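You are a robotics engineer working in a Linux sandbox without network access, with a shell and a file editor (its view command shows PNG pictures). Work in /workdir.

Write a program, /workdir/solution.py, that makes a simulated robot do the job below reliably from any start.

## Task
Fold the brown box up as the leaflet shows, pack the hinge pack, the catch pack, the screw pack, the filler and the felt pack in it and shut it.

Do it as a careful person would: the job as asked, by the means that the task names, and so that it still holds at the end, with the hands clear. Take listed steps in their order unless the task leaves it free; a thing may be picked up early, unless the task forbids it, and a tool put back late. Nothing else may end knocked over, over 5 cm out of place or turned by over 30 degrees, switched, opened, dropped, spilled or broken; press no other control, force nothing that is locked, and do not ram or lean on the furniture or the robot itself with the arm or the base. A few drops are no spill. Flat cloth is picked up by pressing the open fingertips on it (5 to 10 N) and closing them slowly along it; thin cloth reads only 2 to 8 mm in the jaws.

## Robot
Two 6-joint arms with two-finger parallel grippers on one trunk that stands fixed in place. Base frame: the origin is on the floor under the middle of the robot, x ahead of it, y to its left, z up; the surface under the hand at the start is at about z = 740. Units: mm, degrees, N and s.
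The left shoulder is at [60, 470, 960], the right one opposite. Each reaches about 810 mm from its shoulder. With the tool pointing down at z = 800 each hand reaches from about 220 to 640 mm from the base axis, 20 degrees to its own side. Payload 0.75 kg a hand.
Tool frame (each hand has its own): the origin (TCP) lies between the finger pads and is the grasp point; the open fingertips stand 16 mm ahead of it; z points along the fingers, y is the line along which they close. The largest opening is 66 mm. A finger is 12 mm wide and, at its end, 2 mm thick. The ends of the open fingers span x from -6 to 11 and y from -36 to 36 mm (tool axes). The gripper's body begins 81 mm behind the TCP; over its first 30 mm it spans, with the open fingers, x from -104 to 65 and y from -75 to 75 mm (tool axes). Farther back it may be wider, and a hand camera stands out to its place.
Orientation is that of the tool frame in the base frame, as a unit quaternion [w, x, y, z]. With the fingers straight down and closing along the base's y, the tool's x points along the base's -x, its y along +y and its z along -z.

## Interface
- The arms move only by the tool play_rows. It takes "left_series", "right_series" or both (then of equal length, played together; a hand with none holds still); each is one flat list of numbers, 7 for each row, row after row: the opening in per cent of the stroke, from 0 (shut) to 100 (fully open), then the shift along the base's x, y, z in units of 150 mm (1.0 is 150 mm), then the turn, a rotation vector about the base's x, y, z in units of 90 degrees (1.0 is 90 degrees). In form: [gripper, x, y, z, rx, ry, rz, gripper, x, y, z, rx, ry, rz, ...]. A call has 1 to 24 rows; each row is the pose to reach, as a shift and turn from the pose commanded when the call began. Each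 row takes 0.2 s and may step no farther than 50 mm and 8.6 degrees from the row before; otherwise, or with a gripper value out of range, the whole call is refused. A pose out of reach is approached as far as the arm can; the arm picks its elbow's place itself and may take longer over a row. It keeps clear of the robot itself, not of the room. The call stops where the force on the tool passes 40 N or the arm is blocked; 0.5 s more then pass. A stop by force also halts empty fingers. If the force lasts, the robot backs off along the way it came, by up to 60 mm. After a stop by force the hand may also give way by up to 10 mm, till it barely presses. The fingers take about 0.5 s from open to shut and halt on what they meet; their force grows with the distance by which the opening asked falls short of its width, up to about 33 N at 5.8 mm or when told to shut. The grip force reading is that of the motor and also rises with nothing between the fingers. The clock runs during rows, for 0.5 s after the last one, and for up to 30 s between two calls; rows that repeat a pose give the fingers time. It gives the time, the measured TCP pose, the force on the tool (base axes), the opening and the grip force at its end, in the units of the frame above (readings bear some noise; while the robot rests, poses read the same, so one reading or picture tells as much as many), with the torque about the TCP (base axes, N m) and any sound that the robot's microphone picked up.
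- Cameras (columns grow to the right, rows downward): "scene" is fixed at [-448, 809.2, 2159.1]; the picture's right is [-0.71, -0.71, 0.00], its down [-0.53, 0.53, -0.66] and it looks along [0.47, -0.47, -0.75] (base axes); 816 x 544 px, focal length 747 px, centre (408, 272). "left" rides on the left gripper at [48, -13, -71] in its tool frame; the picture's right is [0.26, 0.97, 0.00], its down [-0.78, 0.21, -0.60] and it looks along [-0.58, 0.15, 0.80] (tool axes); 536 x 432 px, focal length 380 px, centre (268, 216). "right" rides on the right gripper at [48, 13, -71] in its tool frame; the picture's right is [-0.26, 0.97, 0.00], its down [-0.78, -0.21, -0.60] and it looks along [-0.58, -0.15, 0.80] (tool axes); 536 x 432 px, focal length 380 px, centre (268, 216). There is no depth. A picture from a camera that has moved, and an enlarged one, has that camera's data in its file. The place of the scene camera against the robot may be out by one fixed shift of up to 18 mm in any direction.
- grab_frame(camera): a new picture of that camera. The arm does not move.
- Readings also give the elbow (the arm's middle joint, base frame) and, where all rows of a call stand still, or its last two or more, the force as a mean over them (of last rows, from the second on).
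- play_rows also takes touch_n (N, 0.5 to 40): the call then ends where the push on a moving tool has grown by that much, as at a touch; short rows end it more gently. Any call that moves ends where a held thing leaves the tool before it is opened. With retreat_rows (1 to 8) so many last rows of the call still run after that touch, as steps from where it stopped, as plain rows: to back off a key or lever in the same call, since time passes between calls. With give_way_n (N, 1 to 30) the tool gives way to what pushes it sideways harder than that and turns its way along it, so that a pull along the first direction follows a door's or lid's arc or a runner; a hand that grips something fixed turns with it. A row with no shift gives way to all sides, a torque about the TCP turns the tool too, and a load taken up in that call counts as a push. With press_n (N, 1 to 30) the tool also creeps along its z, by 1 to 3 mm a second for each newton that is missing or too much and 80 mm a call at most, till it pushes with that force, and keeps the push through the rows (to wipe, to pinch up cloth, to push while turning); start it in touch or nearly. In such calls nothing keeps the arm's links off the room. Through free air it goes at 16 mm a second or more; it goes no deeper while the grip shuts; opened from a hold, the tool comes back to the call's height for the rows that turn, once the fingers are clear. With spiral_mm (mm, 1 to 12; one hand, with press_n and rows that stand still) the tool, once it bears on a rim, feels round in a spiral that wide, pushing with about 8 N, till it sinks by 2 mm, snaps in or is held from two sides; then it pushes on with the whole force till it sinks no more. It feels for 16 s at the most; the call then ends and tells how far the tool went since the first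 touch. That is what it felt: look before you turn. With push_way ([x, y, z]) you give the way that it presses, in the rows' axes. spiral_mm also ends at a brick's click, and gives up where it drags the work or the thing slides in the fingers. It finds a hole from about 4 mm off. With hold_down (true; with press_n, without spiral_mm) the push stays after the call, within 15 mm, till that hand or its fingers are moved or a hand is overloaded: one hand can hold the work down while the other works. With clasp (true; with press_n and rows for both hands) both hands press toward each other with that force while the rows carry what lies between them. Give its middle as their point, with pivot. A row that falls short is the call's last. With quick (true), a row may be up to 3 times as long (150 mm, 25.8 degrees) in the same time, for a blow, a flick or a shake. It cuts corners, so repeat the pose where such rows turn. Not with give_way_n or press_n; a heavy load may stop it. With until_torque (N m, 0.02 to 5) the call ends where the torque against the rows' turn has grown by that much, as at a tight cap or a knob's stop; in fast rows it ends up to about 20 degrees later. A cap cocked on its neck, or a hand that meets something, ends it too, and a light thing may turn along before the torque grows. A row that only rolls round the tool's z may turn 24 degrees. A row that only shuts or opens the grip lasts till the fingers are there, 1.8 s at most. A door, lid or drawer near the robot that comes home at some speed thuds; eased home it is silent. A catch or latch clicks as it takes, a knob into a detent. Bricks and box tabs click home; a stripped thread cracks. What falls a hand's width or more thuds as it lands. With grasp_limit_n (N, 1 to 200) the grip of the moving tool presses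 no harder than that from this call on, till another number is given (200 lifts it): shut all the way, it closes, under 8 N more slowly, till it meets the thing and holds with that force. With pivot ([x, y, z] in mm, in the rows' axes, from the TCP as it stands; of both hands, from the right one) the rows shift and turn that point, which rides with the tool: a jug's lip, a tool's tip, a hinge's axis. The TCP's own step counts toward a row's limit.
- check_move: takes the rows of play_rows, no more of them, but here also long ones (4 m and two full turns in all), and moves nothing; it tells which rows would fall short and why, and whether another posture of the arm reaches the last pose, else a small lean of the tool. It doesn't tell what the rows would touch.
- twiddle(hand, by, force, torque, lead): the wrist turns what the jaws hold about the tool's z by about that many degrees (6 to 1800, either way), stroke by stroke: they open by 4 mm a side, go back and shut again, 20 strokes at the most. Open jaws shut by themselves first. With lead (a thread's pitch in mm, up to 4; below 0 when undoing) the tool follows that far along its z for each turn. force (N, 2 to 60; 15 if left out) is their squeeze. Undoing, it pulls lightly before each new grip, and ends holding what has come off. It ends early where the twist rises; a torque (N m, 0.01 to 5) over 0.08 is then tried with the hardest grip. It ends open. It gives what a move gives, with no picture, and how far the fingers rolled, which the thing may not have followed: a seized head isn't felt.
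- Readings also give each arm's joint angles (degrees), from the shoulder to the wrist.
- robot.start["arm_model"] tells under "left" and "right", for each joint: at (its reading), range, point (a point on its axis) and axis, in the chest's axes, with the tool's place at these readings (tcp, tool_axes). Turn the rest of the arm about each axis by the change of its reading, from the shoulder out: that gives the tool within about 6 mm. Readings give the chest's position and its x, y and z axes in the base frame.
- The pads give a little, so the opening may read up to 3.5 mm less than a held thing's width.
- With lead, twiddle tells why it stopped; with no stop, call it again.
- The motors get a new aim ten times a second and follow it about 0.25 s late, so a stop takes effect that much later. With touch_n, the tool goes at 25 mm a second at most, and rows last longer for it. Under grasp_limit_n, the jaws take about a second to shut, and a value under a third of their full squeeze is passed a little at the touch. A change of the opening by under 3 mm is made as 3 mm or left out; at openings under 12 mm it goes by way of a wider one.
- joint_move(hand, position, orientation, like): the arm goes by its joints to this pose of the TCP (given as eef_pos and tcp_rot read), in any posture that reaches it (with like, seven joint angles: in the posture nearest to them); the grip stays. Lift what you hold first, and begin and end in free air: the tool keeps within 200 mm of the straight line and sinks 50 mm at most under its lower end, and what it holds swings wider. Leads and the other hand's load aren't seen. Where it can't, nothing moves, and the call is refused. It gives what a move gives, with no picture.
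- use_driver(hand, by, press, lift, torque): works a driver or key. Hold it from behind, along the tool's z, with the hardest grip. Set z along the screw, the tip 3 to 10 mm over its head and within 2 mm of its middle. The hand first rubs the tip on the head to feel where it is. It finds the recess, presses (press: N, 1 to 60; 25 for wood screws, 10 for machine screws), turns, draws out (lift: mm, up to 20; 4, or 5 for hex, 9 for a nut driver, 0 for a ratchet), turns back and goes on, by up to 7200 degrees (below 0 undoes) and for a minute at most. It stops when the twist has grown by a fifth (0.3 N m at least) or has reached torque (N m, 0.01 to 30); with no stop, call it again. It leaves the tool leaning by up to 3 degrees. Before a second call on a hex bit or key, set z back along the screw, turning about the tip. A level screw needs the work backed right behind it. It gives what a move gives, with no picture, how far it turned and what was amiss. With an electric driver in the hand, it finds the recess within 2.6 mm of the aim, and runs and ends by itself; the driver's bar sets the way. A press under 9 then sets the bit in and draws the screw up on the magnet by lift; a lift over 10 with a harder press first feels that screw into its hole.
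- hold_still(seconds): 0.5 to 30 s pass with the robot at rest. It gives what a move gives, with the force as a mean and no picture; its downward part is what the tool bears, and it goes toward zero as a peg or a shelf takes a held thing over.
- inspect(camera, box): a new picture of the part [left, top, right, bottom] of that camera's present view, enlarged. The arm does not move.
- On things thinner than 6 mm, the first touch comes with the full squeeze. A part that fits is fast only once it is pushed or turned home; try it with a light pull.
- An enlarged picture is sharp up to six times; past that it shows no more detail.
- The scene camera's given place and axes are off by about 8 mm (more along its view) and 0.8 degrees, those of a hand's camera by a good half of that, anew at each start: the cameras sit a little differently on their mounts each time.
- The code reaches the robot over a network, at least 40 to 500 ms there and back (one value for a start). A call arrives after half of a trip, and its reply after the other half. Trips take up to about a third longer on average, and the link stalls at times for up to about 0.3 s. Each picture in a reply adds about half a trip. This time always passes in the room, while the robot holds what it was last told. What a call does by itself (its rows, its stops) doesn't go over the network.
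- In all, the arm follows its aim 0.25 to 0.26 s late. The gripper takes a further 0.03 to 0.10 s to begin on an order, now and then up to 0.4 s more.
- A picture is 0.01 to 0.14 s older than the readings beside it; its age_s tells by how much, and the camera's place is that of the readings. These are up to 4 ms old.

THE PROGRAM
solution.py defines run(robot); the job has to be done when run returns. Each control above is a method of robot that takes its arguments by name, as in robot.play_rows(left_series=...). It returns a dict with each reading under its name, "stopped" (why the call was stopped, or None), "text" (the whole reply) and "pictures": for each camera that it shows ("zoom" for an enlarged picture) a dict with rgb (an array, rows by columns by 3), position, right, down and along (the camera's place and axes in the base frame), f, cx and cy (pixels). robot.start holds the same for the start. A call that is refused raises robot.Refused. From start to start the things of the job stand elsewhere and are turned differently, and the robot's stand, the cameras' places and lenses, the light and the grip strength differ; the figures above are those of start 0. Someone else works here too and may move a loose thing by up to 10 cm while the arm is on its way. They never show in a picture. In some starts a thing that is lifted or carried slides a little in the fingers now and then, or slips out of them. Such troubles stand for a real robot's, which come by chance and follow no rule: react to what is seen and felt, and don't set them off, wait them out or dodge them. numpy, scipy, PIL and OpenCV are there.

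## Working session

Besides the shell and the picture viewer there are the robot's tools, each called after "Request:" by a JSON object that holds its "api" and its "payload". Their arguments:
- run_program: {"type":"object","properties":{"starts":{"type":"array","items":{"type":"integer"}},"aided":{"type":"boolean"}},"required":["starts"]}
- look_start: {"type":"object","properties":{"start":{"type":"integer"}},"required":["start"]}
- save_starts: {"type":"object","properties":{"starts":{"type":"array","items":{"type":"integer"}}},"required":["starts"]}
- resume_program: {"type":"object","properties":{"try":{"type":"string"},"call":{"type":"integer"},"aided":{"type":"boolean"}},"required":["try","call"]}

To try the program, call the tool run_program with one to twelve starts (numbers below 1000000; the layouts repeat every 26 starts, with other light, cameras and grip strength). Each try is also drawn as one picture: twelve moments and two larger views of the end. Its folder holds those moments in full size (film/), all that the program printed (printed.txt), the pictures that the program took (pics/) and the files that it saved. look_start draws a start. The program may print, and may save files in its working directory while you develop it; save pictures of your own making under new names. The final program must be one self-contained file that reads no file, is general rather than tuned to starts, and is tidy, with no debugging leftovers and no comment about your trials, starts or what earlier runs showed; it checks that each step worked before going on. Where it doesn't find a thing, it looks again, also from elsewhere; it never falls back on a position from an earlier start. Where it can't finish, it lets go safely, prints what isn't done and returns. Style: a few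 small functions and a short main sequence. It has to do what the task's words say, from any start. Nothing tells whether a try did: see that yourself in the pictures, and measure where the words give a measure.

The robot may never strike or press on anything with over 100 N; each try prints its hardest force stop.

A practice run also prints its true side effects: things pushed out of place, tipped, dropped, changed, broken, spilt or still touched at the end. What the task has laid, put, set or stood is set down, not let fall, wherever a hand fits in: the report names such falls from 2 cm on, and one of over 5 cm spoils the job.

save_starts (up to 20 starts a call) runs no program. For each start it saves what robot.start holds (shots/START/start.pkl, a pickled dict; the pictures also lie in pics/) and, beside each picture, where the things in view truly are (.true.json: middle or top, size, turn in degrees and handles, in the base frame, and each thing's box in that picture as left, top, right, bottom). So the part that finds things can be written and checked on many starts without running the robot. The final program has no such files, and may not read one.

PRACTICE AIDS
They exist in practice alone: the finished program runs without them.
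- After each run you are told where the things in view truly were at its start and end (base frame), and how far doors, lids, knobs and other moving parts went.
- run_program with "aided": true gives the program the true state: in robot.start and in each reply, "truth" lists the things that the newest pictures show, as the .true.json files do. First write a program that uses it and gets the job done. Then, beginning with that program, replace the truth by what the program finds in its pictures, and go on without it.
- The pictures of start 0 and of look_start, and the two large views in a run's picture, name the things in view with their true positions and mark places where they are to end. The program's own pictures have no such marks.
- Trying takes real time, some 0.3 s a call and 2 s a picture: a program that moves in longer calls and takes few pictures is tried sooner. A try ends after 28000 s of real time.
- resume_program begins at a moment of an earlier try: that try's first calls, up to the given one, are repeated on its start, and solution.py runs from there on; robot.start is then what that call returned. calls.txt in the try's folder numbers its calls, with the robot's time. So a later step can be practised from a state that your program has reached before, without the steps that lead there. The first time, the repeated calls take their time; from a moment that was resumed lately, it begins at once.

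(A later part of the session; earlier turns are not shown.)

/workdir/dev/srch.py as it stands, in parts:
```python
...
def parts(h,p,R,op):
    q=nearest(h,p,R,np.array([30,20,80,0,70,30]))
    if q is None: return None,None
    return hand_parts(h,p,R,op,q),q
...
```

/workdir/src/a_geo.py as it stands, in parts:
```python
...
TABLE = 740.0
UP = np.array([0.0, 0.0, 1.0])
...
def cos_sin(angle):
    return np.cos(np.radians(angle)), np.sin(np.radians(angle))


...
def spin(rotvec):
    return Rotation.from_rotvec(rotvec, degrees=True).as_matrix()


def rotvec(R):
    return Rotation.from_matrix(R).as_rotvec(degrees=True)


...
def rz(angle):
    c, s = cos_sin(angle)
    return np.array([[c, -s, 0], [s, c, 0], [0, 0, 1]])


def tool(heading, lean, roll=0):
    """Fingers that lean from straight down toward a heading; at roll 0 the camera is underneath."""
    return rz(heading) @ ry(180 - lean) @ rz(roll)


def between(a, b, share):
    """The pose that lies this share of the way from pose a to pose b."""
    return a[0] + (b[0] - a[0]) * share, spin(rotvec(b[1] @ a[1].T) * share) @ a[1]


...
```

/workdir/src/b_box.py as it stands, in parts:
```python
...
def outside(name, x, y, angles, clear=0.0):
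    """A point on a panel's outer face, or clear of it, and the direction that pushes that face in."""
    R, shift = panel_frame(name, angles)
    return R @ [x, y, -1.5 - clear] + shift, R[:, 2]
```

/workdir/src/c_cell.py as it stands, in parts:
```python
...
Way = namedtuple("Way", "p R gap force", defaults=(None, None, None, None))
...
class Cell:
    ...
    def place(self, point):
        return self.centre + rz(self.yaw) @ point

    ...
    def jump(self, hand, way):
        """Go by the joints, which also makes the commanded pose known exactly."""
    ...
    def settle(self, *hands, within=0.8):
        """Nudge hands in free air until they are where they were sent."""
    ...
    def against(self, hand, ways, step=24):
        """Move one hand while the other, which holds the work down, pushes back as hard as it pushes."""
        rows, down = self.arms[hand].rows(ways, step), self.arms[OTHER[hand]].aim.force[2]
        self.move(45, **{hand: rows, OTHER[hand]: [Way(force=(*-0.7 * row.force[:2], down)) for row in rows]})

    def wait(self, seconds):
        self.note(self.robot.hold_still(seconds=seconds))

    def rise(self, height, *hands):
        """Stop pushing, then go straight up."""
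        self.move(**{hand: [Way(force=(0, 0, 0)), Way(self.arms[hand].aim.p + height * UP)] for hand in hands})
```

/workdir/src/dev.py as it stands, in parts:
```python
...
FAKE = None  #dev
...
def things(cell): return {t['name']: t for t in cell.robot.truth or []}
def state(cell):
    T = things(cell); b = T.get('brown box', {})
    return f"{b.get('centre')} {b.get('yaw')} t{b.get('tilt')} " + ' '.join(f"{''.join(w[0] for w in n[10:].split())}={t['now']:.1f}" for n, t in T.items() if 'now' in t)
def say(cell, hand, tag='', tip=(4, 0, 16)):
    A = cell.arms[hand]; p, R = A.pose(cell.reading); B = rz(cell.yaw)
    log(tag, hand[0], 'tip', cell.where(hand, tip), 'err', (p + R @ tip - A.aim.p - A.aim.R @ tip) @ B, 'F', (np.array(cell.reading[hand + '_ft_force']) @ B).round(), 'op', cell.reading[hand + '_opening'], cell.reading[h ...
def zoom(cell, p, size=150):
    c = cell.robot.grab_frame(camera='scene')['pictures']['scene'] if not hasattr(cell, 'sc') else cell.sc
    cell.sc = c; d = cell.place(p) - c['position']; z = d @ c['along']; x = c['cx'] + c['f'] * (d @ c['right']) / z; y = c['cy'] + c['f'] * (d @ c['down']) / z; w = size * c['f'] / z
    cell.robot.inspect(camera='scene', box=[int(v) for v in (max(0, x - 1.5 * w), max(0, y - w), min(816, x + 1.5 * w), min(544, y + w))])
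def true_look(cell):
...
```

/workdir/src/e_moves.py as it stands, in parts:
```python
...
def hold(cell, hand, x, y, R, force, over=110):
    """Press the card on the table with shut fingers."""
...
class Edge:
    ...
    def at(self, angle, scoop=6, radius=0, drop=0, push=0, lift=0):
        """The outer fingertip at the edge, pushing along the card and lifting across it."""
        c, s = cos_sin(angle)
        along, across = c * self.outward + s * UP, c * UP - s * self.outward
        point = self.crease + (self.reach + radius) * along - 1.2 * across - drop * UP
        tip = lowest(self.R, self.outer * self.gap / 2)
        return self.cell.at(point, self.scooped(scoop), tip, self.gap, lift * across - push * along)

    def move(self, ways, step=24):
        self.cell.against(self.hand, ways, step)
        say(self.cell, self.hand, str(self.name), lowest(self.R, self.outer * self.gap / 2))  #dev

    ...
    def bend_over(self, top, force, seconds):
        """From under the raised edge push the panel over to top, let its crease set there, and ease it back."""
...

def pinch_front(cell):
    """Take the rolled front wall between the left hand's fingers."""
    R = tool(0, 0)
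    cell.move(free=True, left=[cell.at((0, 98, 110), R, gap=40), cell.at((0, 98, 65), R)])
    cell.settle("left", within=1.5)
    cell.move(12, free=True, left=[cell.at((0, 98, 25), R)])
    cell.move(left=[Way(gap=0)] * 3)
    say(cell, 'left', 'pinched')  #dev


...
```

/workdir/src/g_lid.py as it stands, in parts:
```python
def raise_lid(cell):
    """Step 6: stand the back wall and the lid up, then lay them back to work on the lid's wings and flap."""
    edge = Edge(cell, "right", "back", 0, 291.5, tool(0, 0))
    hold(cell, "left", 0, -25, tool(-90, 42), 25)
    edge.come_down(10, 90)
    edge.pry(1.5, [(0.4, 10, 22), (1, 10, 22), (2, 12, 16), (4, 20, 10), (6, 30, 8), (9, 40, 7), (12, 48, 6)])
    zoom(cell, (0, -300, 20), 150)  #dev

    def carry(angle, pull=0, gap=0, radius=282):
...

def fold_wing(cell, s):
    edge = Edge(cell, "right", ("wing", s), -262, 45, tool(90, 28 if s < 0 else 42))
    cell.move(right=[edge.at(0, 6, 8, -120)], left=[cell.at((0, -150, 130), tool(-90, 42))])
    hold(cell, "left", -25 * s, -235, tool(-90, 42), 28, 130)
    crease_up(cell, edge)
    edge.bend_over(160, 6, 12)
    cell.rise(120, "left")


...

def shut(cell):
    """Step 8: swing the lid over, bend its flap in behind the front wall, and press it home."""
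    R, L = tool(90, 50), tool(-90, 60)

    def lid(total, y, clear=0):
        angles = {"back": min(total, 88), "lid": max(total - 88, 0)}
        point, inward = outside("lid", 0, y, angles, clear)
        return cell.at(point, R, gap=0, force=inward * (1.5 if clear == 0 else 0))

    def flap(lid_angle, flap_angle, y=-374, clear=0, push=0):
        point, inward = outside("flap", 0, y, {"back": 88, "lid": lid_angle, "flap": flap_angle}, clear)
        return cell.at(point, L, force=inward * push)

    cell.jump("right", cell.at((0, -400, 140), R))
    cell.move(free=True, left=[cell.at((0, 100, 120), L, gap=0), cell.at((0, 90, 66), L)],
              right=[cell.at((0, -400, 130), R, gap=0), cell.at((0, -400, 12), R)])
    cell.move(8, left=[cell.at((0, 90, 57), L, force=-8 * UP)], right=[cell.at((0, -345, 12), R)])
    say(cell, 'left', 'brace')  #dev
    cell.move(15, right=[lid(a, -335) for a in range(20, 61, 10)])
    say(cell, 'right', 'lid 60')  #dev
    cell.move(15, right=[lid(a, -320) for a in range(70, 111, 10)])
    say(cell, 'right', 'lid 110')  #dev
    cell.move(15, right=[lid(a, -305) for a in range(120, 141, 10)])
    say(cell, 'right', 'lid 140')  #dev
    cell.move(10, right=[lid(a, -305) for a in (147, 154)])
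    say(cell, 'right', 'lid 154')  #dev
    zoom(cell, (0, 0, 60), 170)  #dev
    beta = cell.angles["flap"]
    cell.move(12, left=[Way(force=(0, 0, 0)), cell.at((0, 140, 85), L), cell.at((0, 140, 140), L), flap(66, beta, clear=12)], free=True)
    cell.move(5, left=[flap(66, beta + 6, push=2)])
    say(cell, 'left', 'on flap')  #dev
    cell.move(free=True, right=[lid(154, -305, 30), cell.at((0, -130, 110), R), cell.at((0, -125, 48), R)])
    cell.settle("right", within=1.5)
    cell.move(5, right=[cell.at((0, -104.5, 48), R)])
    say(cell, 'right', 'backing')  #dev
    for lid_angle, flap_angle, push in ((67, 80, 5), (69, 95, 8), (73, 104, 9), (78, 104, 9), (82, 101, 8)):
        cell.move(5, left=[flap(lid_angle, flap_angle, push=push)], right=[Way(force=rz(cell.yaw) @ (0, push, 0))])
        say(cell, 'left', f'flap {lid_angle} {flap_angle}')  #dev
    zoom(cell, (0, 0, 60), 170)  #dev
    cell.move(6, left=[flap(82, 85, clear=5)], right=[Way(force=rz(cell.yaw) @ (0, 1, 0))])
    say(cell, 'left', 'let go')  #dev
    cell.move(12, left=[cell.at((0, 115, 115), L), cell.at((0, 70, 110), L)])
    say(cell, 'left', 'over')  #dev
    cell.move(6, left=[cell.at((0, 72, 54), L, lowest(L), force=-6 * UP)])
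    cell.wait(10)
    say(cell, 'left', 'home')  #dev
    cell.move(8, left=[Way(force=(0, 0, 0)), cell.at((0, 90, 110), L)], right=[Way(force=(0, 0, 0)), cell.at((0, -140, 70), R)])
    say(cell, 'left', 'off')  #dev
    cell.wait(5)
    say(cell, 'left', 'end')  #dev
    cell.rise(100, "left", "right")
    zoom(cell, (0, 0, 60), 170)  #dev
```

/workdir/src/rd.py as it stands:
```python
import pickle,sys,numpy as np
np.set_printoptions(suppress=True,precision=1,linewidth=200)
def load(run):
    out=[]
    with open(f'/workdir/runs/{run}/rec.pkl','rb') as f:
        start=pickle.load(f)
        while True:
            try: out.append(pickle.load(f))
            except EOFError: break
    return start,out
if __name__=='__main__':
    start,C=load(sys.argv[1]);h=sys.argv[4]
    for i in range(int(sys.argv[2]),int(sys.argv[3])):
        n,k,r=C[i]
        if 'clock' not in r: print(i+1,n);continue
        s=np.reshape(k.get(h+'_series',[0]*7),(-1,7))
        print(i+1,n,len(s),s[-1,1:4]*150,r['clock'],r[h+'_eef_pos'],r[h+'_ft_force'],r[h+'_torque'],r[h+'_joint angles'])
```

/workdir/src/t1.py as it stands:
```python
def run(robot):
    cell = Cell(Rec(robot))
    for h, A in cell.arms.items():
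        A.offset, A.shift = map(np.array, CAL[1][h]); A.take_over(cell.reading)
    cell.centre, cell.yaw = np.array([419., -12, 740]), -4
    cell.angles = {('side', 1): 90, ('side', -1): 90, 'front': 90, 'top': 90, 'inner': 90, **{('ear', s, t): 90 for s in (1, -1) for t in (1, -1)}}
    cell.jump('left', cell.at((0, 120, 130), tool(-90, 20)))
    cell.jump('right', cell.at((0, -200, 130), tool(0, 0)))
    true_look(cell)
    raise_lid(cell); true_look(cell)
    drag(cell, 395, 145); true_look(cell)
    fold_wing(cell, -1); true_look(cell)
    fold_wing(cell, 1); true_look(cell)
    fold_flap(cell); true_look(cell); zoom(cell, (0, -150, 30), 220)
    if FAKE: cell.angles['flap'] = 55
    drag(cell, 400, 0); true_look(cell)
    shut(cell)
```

View /tmp/a.png

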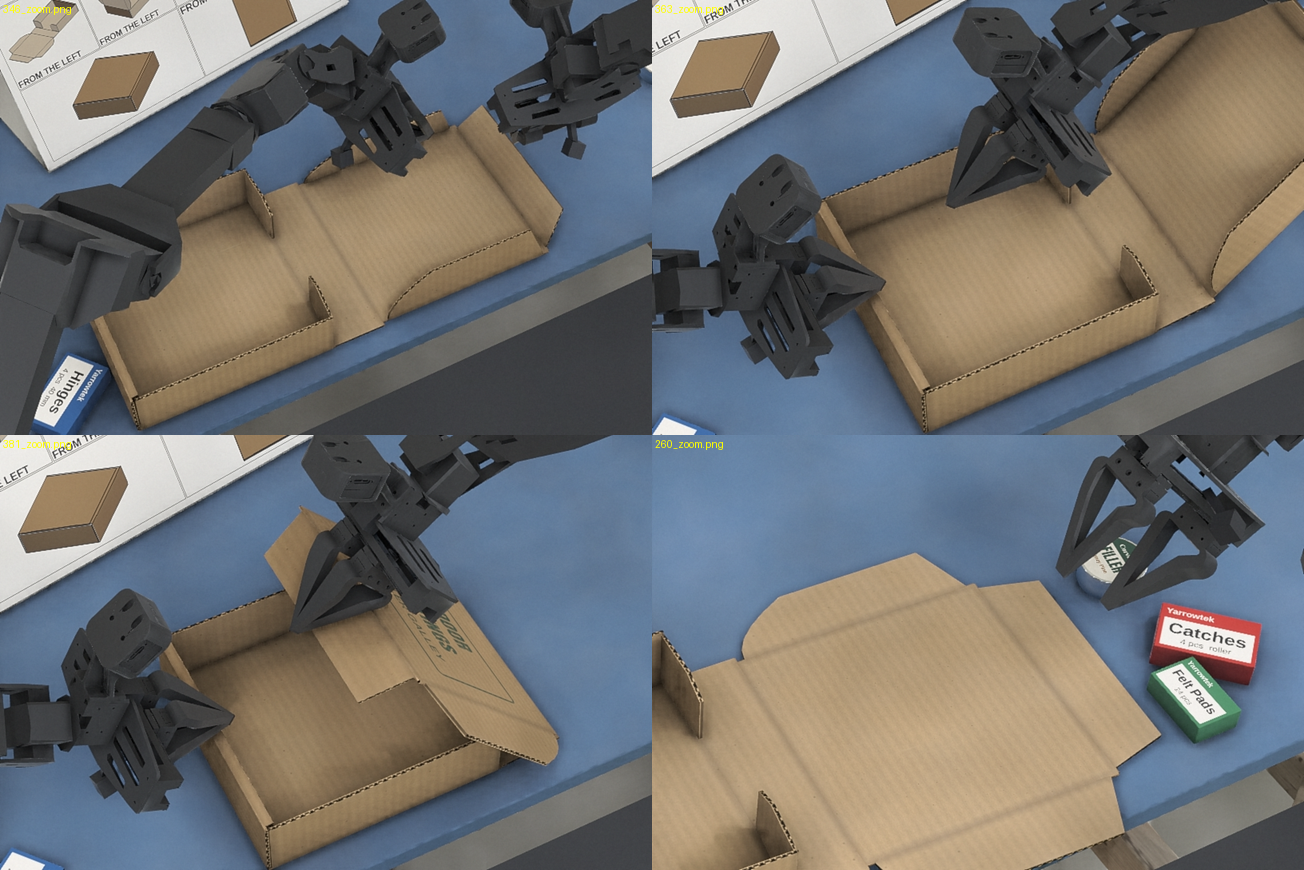

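```bash
cd /workdir/src
python3 - <<'EOF'
s=open('e_moves.py').read()
a=s.index('def pinch_front(');
s=s[:a]+'''def on_front(cell, z=25, tilt=0, **more):
    """The left hand astride the rolled front wall, with the tray tilted forward about that wall's foot."""
    T, foot = spin([-tilt, 0, 0]), np.array([0, 103, 0])
    return cell.at(foot + T @ (0, -5, z), T @ tool(0, 0), **more)


def drag(cell, x, y):
    """Pinch the formed tray's front wall and pull it until the tray stands square at this place."""
    cell.move(free=True, left=[on_front(cell, 110, gap=40), on_front(cell, 65)])
    cell.settle("left", within=1.5)
    cell.move(12, free=True, left=[on_front(cell)])
    cell.move(left=[Way(gap=0)] * 3)
    say(cell, 'left', 'pinched')  #dev
    ways, start, goal = [], (cell.centre, rz(cell.yaw)), (np.array([x, y, TABLE]), np.eye(3))
    for share in np.linspace(0, 1, 5)[1:]:
        cell.centre, B = between(start, goal, share)
        cell.yaw = rotvec(B)[2]
        ways.append(on_front(cell))
    cell.move(10, left=ways)
    say(cell, 'left', 'dragged')  #dev


def release(cell, hand, gap=40, height=85):
    cell.move(**{hand: [Way(force=(0, 0, 0))]})
    cell.move(**{hand: [Way(gap=gap)] * 3})
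    cell.rise(height, hand)
'''
open('e_moves.py','w').write(s)
s=open('g_lid.py').read()
a=s.index('def raise_lid');b=s.index('def fold_wing')
s=s[:a]+'''def tilted(angle):
    """Fingers that close along y and lean toward +y."""
    return spin([angle, 0, 0]) @ tool(0, 0)


def behind(angle, radius):
    """A point at this angle above the table and this distance from the back wall's crease."""
    c, s = cos_sin(angle)
    return np.array([0, -101.5 - radius * c, 1.5 + radius * s])


def raise_lid(cell):
    """Step 6: stand the back wall and the lid up, then lay them back to work on the lid's wings and flap."""
    def carry(angle, pull=0, gap=0, radius=282):
        force = pull * (behind(angle, 1) - behind(angle, 0))
        return cell.at(behind(angle, radius), tilted(np.clip(80 - angle, 8, 62)), (4, 0, 0), gap, force)

    drag(cell, 400, 10)
    cell.move(8, left=[on_front(cell, tilt=7)], right=[carry(25, gap=66, radius=350), carry(13, gap=66, radius=335)])
    say(cell, 'left', 'tilted')  #dev
    cell.move(10, free=True, right=[carry(13, gap=66, radius=280)])
    cell.move(right=[Way(gap=0)] * 3)
    say(cell, 'right', 'flap')  #dev
    assert FAKE or cell.reading['right_opening'] > 0.5  #dev
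    release(cell, "left")
    hold(cell, "left", 0, -25, tool(-90, 42), 22)
    for a, pull in ((17, 5), (17, 10), (22, 10), (28, 10), (35, 10), (45, 8), (55, 8), (70, 6), (80, 6), (90, 6)):
        cell.against("right", [carry(a, pull)], 15)
        say(cell, 'right', f'up {a}')  #dev
    zoom(cell, (0, -100, 120), 200)  #dev
    for a in (70, 55, 40, 25, 15, 9):
        cell.against("right", [carry(a, 6)], 20)
        say(cell, 'right', f'down {a}')  #dev
    cell.against("right", [carry(9)])
    cell.move(right=[Way(gap=50)] * 3)
    cell.move(12, right=[carry(15, gap=50), carry(18, gap=50, radius=335)])
    say(cell, 'right', 'laid')  #dev
    cell.rise(70, "right")
    cell.move(right=[cell.at((0, -330, 190), tool(0, 0))])
    hold(cell, "right", 0, -190, tool(0, 0), 6, 130)
    cell.wait(8)
    say(cell, 'right', 'flat')  #dev
    cell.rise(120, "right")
    say(cell, 'right', 'rest')  #dev
    cell.rise(100, "left")


'''+s[b:]
a=s.index('def shut')
s=s[:a]+'''def shut(cell):
    """Step 8: swing the lid over, bend its flap in behind the front wall, and press it home."""
    L = tilted(-55)

    def under(angle, radius, lean=60):
        return cell.at(behind(angle, radius), tilted(lean), gap=0)

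    def astride(angle, push=0):
        """The upper fingertip on the lid, the lower one behind the back wall."""
        point = outside("lid", 0, -211, {"back": 89, "lid": angle})[0]
        return cell.at(point, tilted(np.degrees(np.arccos((point[1] + 105.5) / 66))), (4, 33, 16), 66, (0, push, 0))

    def backstop(z, lean):
        return cell.at((0, 103, z), tilted(-lean), (4, 15, 16), 30, (0, -4, 0))

    def flap(lid_angle, flap_angle, clear=0, push=0):
        point, inward = outside("flap", 0, -374, {"back": 89, "lid": lid_angle, "flap": flap_angle}, clear)
        return cell.at(point, L, gap=0, force=inward * push)

    cell.jump("right", under(25, 330, 48))
    drag(cell, 400, 0)
    cell.move(free=True, right=[under(3, 300, 48)])
    cell.move(8, left=[Way(force=-8 * UP)], right=[under(3.5, 240, 48)])
    say(cell, 'right', 'under')  #dev
    for way in (under(20, 225, 52), under(35, 215), under(50, 200), under(62, 185), under(70, 160), under(70, 115),
                under(62, 75), under(78, 85), under(92, 100), under(103, 108, 62)):
        cell.move(12, right=[way])
        say(cell, 'right', 'stroke')  #dev
    cell.move(right=[astride(30)] * 2)
    say(cell, 'right', 'astride')  #dev
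    zoom(cell, (0, 0, 60), 200)  #dev
    cell.move(left=[backstop(25, 0)] * 2)
    cell.move(10, left=[backstop(45, 15), backstop(42, 55)])
    say(cell, 'left', 'backstop')  #dev
    for a in (40, 50, 58, 65):
        cell.move(6, right=[astride(a, 3)])
        say(cell, 'right', f'astride {a}')  #dev
    zoom(cell, (0, 0, 60), 170)  #dev
    true_look(cell)  #dev
    assert FAKE or cell.angles['lid'] > 55  #dev
    beta, phi = cell.angles["flap"], 65
    cell.move(12, left=[cell.at((0, 145, 60), L, gap=0, force=(0, 0, 0)), cell.at((0, 145, 140), L), flap(phi, beta, clear=14)], right=[astride(65)])
    say(cell, 'left', 'off front')  #dev
    cell.move(5, left=[flap(phi, beta + 6, push=2)])
    say(cell, 'left', 'on flap')  #dev
    for lid_angle, flap_angle, push in ((67, 80, 5), (69, 95, 8), (73, 104, 9), (78, 104, 9), (82, 101, 8)):
        cell.move(5, left=[flap(lid_angle, flap_angle, push=push)], right=[astride(lid_angle - 2, push)])
        say(cell, 'left', f'flap {lid_angle} {flap_angle}')  #dev
    zoom(cell, (0, 0, 60), 170)  #dev
    cell.move(6, left=[flap(82, 85, clear=5)], right=[astride(81, 1)])
    say(cell, 'left', 'let go')  #dev
    cell.move(12, left=[cell.at((0, 115, 115), L), cell.at((0, 70, 110), L)])
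    say(cell, 'left', 'over')  #dev
    cell.move(6, left=[cell.at((0, 72, 55), L, force=-5 * UP)])
    cell.wait(10)
    say(cell, 'left', 'home')  #dev
    cell.move(8, left=[Way(force=(0, 0, 0)), cell.at((0, 90, 110), L)], right=[Way(force=(0, 0, 0)), cell.at((0, -110, 100), tilted(30))])
    say(cell, 'left', 'off')  #dev
    cell.wait(5)
    say(cell, 'left', 'end')  #dev
    cell.rise(100, "left", "right")
    zoom(cell, (0, 0, 60), 170)  #dev
'''
s=s.replace("    edge.bend_over(160, 6, 12)","    true_look(cell); assert FAKE or cell.angles['wing', s] > 12  #dev\n    edge.bend_over(160, 6, 12)")
open('g_lid.py','w').write(s)
s=open('dev.py').read()
s=s.replace("""    T = things(cell); b = T.get('brown box', {})
""","""    T = dict(things(cell)); b = T.get('brown box', {})
    if 'brown box lid' in T and 'brown box back wall' not in T and b:
        d = (np.array(T['brown box lid']['pivot']) - b['centre']) @ rz(b['yaw'] - 180); T['brown box back wall'] = {'now': np.degrees(np.arctan2(d[2], -d[1] - 101.5))}
""")
open('dev.py','w').write(s)
s=open('t1.py').read()
s=s.replace("drag(cell, 395, 145); true_look","drag(cell, 395, 145); release(cell, 'left'); true_look").replace("    drag(cell, 400, 0); true_look(cell)\n","")
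open('t1.py','w').write(s)
EOF
./mk.sh a_geo b_box dev c_cell e_moves g_lid t1 && python3 fake.py 1 | grep -v "l cam top"
```

```text
131 fold_flap:568/bend_over:463 {'hands': 3}
133 fold_flap:568/bend_over:467 {'hands': 3}
fake ok 346.90000000000015 179
```

```bash
cd /workdir; ls; ls runs | tail -5; wc -l src/*.py
```

```text
dev
pics
runs
shots
solution.py
src
start0
033_start1
034_start1
035_start1
036_start1
037_start1
  140 src/a_geo.py
   49 src/b_box.py
  149 src/c_cell.py
   54 src/dev.py
  103 src/e_moves.py
   56 src/fake.py
  128 src/g_lid.py
   17 src/rd.py
   26 src/rp.py
   16 src/t1.py
   10 src/t2.py
  748 total
```

```bash
cd /workdir/src; cat a_geo.py b_box.py c_cell.py
```

```text
"""Fold the brown box as its leaflet shows, pack five things in it and shut it.

Lengths are in mm, angles in degrees, forces in N. The box's frame has its origin on the table under the
middle of the base, y toward the front wall and z up. The work is done with the lid to the robot's right;
where it lies to the left, the whole robot is driven through a mirror.
"""
from collections import namedtuple

import cv2
import numpy as np
from scipy.ndimage import map_coordinates
from scipy.optimize import least_squares
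from scipy.spatial.transform import Rotation

TABLE = 740.0
UP = np.array([0.0, 0.0, 1.0])
SIDE = {"left": -1, "right": 1}
OTHER = {"left": "right", "right": "left"}


class Trouble(Exception):
    """A step could not be done."""


# ---------------------------------------------------------------- geometry

def unit(v):
    return np.asarray(v, float) / np.linalg.norm(v)


def cos_sin(angle):
    return np.cos(np.radians(angle)), np.sin(np.radians(angle))


def wrap(angle, period=360):
    return (angle + period / 2) % period - period / 2


def spin(rotvec):
    return Rotation.from_rotvec(rotvec, degrees=True).as_matrix()


def rotvec(R):
    return Rotation.from_matrix(R).as_rotvec(degrees=True)


def from_quat(q):
    return Rotation.from_quat(np.roll(q, -1)).as_matrix()


def ry(angle):
    c, s = cos_sin(angle)
    return np.array([[c, 0, s], [0, 1, 0], [-s, 0, c]])


def rz(angle):
    c, s = cos_sin(angle)
    return np.array([[c, -s, 0], [s, c, 0], [0, 0, 1]])


def tool(heading, lean, roll=0):
    """Fingers that lean from straight down toward a heading; at roll 0 the camera is underneath."""
    return rz(heading) @ ry(180 - lean) @ rz(roll)


def between(a, b, share):
    """The pose that lies this share of the way from pose a to pose b."""
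    return a[0] + (b[0] - a[0]) * share, spin(rotvec(b[1] @ a[1].T) * share) @ a[1]


def steps_between(a, b, length, angle):
    return max(np.linalg.norm(b[0] - a[0]) / length, np.linalg.norm(rotvec(b[1] @ a[1].T)) / angle, 1)


# ---------------------------------------------------------------- the arm's model

LIMITS = np.array([[-175, 175], [-104, 70], [25, 178], [-175, 175], [-105, 126], [-175, 175]], float)
STIFFNESS = np.array([300, 320, 420, 120, 120, 40.0])


def shoulder(hand):
    return np.array([60.0, -470.0 * SIDE[hand], 960.0])


def links(hand, q):
    """Orientation of the upper arm, the forearm, the wrist and the tool."""
    s = SIDE[hand]
    upper = rz(s * q[0]) @ ry(q[1])
    fore = upper @ ry(q[2])
    wrist = fore @ rz(s * q[3]) @ ry(q[4])
    return upper, fore, wrist, wrist @ rz(s * q[5])


def forward(hand, q):
    upper, fore, _, R = links(hand, q)
    return shoulder(hand) + upper @ [60, 0, 300] + 300 * fore[:, 2] + 200 * R[:, 2], R


def inverse(hand, p, R, like):
    """Joint angles for a pose, in the wrist posture nearest to like; None where it is out of reach."""
    s, w = SIDE[hand], p - 200 * R[:, 2] - shoulder(hand)
    d, upper = np.linalg.norm(w), np.hypot(60, 300)
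    if d > upper + 299:
        return None
    heading = np.degrees(np.arctan2(w[1], w[0]))
    lean = np.degrees(np.arccos(w[2] / d) - np.arccos((upper ** 2 + d ** 2 - 9e4) / (2 * upper * d)))
    bend = 180 - np.degrees(np.arccos((upper ** 2 + 9e4 - d ** 2) / (600 * upper)))
    M, options = (rz(heading) @ ry(lean + bend)).T @ R, []
    for k in (1, -1):
        wrist = np.degrees([s * np.arctan2(k * M[1, 2], k * M[0, 2]), k * np.arccos(np.clip(M[2, 2], -1, 1)),
                            s * np.arctan2(k * M[2, 1], -k * M[2, 0])])
        q = np.r_[s * heading, lean - 11.31, bend + 11.31, wrist]
        if (q >= LIMITS[:, 0]).all() and (q <= LIMITS[:, 1]).all():
            options.append(q)
    return min(options, key=lambda q: np.abs(q - like).sum(), default=None)


def joint_axes(hand, q):
    """Each joint's axis, and a point on it as seen from the shoulder."""
    s, (upper, fore, wrist, _) = SIDE[hand], links(hand, q)
    elbow = upper @ [60, 0, 300]
    axes = np.array([s * UP, upper[:, 1], upper[:, 1], s * fore[:, 2], wrist[:, 1], s * wrist[:, 2]])
    return axes, np.array([0 * elbow, 0 * elbow, elbow] + 3 * [elbow + 300 * fore[:, 2]])


def torques(hand, q, point, force):
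    """Joint torques (N m) from a force at a point that is given from the shoulder."""
    axes, origins = joint_axes(hand, q)
    return (np.cross(point - origins, force) * axes).sum(1) / 1000


def sag_and_play(hand, q):
    """How far each joint sinks under the arm's weight, and how far its friction holds it back."""
    origins = joint_axes(hand, q)[1]
    elbow, wrist = origins[2], origins[3]
    load = (torques(hand, q, 0.6 * elbow, -7.85 * UP) * [0, 1, 0, 0, 0, 0]
            + torques(hand, q, 0.4 * elbow + 0.6 * wrist, -8.83 * UP) * [0, 1, 1, 0, 0, 0]
            + torques(hand, q, wrist + links(hand, q)[3] @ [-8, 0, 75], -9.32 * UP))
    return (load * [0, 0.1875, 0.137, 0.48, 0.48, 0] - [0, 0.2, 0.1, 0, 0, 0],
            np.abs(load) * [0, 0.0725, 0.055, 0, 0, 0] + [0.2, 0.6, 0.3, 0.3, 0.28, 0.25])
# ---------------------------------------------------------------- the box's model

Panel = namedtuple("Panel", "parent crease outward outline")


def both_halves(half):
    return half + [(-x, y) for x, y in half[::-1]]


def make_panels():
    """The blank's panels, each with a point of its crease and its flat outline, counter-clockwise."""
    panels = {
        "base": Panel(None, None, None, both_halves([(101.5, -101.5), (101.5, 101.5)])),
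        "front": Panel("base", (0, 101.5), (0, 1), both_halves([(103, 101.5), (103, 154.7)])),
        "top": Panel("front", (0, 154.7), (0, 1), both_halves([(99.5, 154.7), (99.5, 161.2)])),
        "inner": Panel("top", (0, 161.2), (0, 1), both_halves([(99.5, 161.2), (96.5, 212.5)])),
        "back": Panel("base", (0, -101.5), (0, -1), both_halves([(101.5, -154.6), (101.5, -101.5)])),
        "lid": Panel("back", (0, -154.6), (0, -1), both_halves([(97.5, -347.8), (97.5, -154.6)])),
        "flap": Panel("lid", (0, -347.8), (0, -1), both_halves([(80, -393), (92, -347.8)])),
    }
    side = [(101.5, -100), (155, -100), (155, 100), (101.5, 100)]
    ear = [(104.5, 98.2), (153.3, 98.2), (153.3, 139), (143.5, 158.5), (104.5, 158.5)]
    wing = [(97, -340.5), (142, -323), (142, -211), (134, -194), (125, -180), (115, -169), (105, -163.5), (97, -162)]
    for s in (1, -1):
        flip = lambda outline, t=1: [(s * x, t * y) for x, y in outline][::s * t]
        panels["side", s] = Panel("base", (101.5 * s, 0), (s, 0), flip(side))
        panels["wing", s] = Panel("lid", (97 * s, -267), (s, 0), flip(wing))
        for t in (1, -1):
            panels["ear", s, t] = Panel(("side", s), (129 * s, 98.2 * t), (0, t), flip(ear, t))
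    return panels


PANELS = make_panels()


def panel_frame(name, angles):
    """The turn and shift that take a panel from the flat blank's mid-plane to its place in the box's frame."""
    parent, crease, outward, _ = PANELS[name]
    if parent is None:
        return np.eye(3), 1.5 * UP
    R, shift = panel_frame(parent, angles)
    fold, point = spin(angles.get(name, 0) * np.cross([*outward, 0], UP)), np.array([*crease, 0])
    return R @ fold, shift + R @ (point - fold @ point)


def outside(name, x, y, angles, clear=0.0):
    """A point on a panel's outer face, or clear of it, and the direction that pushes that face in."""
    R, shift = panel_frame(name, angles)
    return R @ [x, y, -1.5 - clear] + shift, R[:, 2]
# ---------------------------------------------------------------- moving the arms

Way = namedtuple("Way", "p R gap force", defaults=(None, None, None, None))
TIP = (4, 0, 16)


class Arm:
    """One arm: its calibration, and the orders that bring its soft joints to a pose and make them push."""

    def __init__(self, hand, reading):
        self.hand, self.offset, self.shift = hand, np.zeros(6), np.zeros(3)
        self.trim, self.drift = np.zeros((2, 6)), np.zeros(6)
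        self.take_over(reading)

    def take_over(self, reading):
        """Go on from where the arm is, as at the start or after a stop."""
        self.q, self.sent = self.joints(reading), self.read_pose(reading)
        gap = 0 if reading[self.hand + "_finger_force"] > 2 else min(reading[self.hand + "_opening"], 66)
        self.aim = Way(*self.pose(reading), gap, np.zeros(3))

    def read_pose(self, reading):
        return np.array(reading[self.hand + "_eef_pos"]), from_quat(reading[self.hand + "_tcp_rot"])

    def joints(self, reading):
        return np.delete(reading[self.hand + "_joint angles"], 2) + self.offset

    def pose(self, reading):
        q, (p, R) = self.joints(reading), self.read_pose(reading)
        (p0, R0), (p1, R1) = forward(self.hand, q - self.offset), forward(self.hand, q)
        return p + p1 - p0 + self.shift, R1 @ R0.T @ R

    def order(self, way):
        """The pose to command for a way-point, and its joint angles."""
        q = inverse(self.hand, way.p - self.shift, way.R, self.q)
        if q is None:
            raise Trouble(f"the {self.hand} hand cannot reach {way.p.round()}")
        self.drift, self.q, self.aim = np.clip(self.drift + (q - self.q) / 0.06, -1, 1), q, way
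        sag, play = sag_and_play(self.hand, q)
        push = np.degrees(torques(self.hand, q, way.p + way.R @ TIP - shoulder(self.hand), way.force) / STIFFNESS)
        trim = (self.trim[0] * (1 - self.drift) + self.trim[1] * (1 + self.drift)) / 2
        told = q - self.offset - sag + play * self.drift + push + trim
        p, R = forward(self.hand, told)
        return p + [-0.3, -0.3 * SIDE[self.hand], 0.5], R, told

    def learn(self, before, reading):
        """After a move through free air, trim each joint's order for the way that it went."""
        now = self.joints(reading)
        went, short = (now - before) * self.drift, (self.q - now) * self.drift
        for j in np.flatnonzero((np.abs(self.drift) == 1) & (went > -0.05) & ((went > 0.1) | (short > 0))):
            k = int(self.drift[j] > 0)
            self.trim[k, j] = np.clip(self.trim[k, j] + self.q[j] - now[j], -1, 1)

    def rows(self, ways, step):
        """Way-points in full, cut into short steps; what a way-point leaves out stays as it was."""
        rows = [self.aim]
        for way in ways:
            a = rows[-1]
            b = Way(*(old if new is None else np.asarray(new, float) for new, old in zip(way, a)))
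            n = int(np.ceil(max(steps_between(a, b, step, 5.5), np.linalg.norm(b.force - a.force) / 4)))
            rows += [Way(*between(a, b, i / n), b.gap, a.force + (b.force - a.force) * i / n) for i in range(1, n + 1)]
        return rows[1:]


class Cell:
    """The robot's two arms, and the box as it was last seen."""

    def __init__(self, robot):
        self.robot, self.reading, self.heard = robot, robot.start, ""
        self.arms = {hand: Arm(hand, robot.start) for hand in SIDE}
        self.centre, self.yaw, self.angles = np.array([400, 0, TABLE]), 0.0, {}

    def place(self, point):
        return self.centre + rz(self.yaw) @ point

    def at(self, point, R, tip=TIP, gap=None, force=None):
        """The way-point that puts a point of the tool at a point of the box's frame."""
        B = rz(self.yaw)
        return Way(self.place(point) - B @ R @ tip, B @ R, gap, None if force is None else B @ force)

    def where(self, hand, tip=TIP):
        p, R = self.arms[hand].pose(self.reading)
        return (p + R @ tip - self.centre) @ rz(self.yaw)

    def move(self, step=24, free=False, limit=None, **ways):
        """Play way-points for one hand or both."""
        rows = {hand: self.arms[hand].rows(ways[hand], step) for hand in ways}
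        count = max(map(len, rows.values()))
        if FAKE: FAKE.check(self, rows)  #dev
        before = {hand: arm.joints(self.reading) for hand, arm in self.arms.items()}
        series, last = [], {hand: arm.sent for hand, arm in self.arms.items()}
        for i in range(count):
            goal = {hand: arm.order(rows[hand][min(i, len(rows[hand]) - 1)])[:2] if hand in rows else arm.sent
                    for hand, arm in self.arms.items()}
            n = int(np.ceil(max(steps_between(last[hand], goal[hand], 49, 8.5) for hand in SIDE)))
            series += [{hand: (*between(last[hand], goal[hand], k / n), self.arms[hand].aim.gap) for hand in SIDE}
                       for k in range(1, n + 1)]
            last = goal
        for part in np.array_split(series, np.ceil(len(series) / 24)):
            self.play(part, {"grasp_limit_n": limit} if limit else {})
        for hand in ways if free else ():
            self.arms[hand].learn(before[hand], self.reading)

    def play(self, series, options):
        for hand, arm in self.arms.items():
            numbers = [(gap / 0.66, *(p - arm.sent[0]) / 150, *rotvec(R @ arm.sent[1].T) / 90)
                       for p, R, gap in (row[hand] for row in series)]
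            options = {**options, hand + "_series": np.ravel(numbers).tolist()}
            arm.sent = series[-1][hand][:2]
        self.note(self.robot.play_rows(**options))

    def note(self, reading):
        self.reading = reading
        self.heard += "".join(line for line in reading["text"].splitlines() if line.startswith("heard"))
        odd(reading)  #dev
        if reading["stopped"]:
            raise Trouble(reading["stopped"])

    def jump(self, hand, way):
        """Go by the joints, which also makes the commanded pose known exactly."""
        arm = self.arms[hand]
        arm.q = np.r_[arm.q[:3], 0, 70, 0]
        p, R, told = arm.order(Way(way.p, way.R, arm.aim.gap, np.zeros(3)))
        arm.sent = p, R
        self.note(self.robot.joint_move(hand=hand, position=p.tolist(), like=np.insert(told, 2, 0).tolist(),
                                        orientation=np.roll(Rotation.from_matrix(R).as_quat(), 1).tolist()))

    def settle(self, *hands, within=0.8):
        """Nudge hands in free air until they are where they were sent."""
        for _ in range(3):
            off = [self.arms[hand] for hand in hands]
            off = [arm for arm in off if np.linalg.norm(arm.aim.p - arm.pose(self.reading)[0]) > within]
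            if not off:
                return
            for arm in off:
                error = arm.q - arm.joints(self.reading)
                arm.drift = np.sign(error) * (np.abs(error) > [0.04, 0.04, 0.06, 0.15, 0.1, 0.3])
            self.move(free=True, **{arm.hand: [Way()] for arm in off})

    def against(self, hand, ways, step=24):
        """Move one hand while the other, which holds the work down, pushes back as hard as it pushes."""
        rows, down = self.arms[hand].rows(ways, step), self.arms[OTHER[hand]].aim.force[2]
        self.move(45, **{hand: rows, OTHER[hand]: [Way(force=(*-0.7 * row.force[:2], down)) for row in rows]})

    def wait(self, seconds):
        self.note(self.robot.hold_still(seconds=seconds))

    def rise(self, height, *hands):
        """Stop pushing, then go straight up."""
        self.move(**{hand: [Way(force=(0, 0, 0)), Way(self.arms[hand].aim.p + height * UP)] for hand in hands})
```

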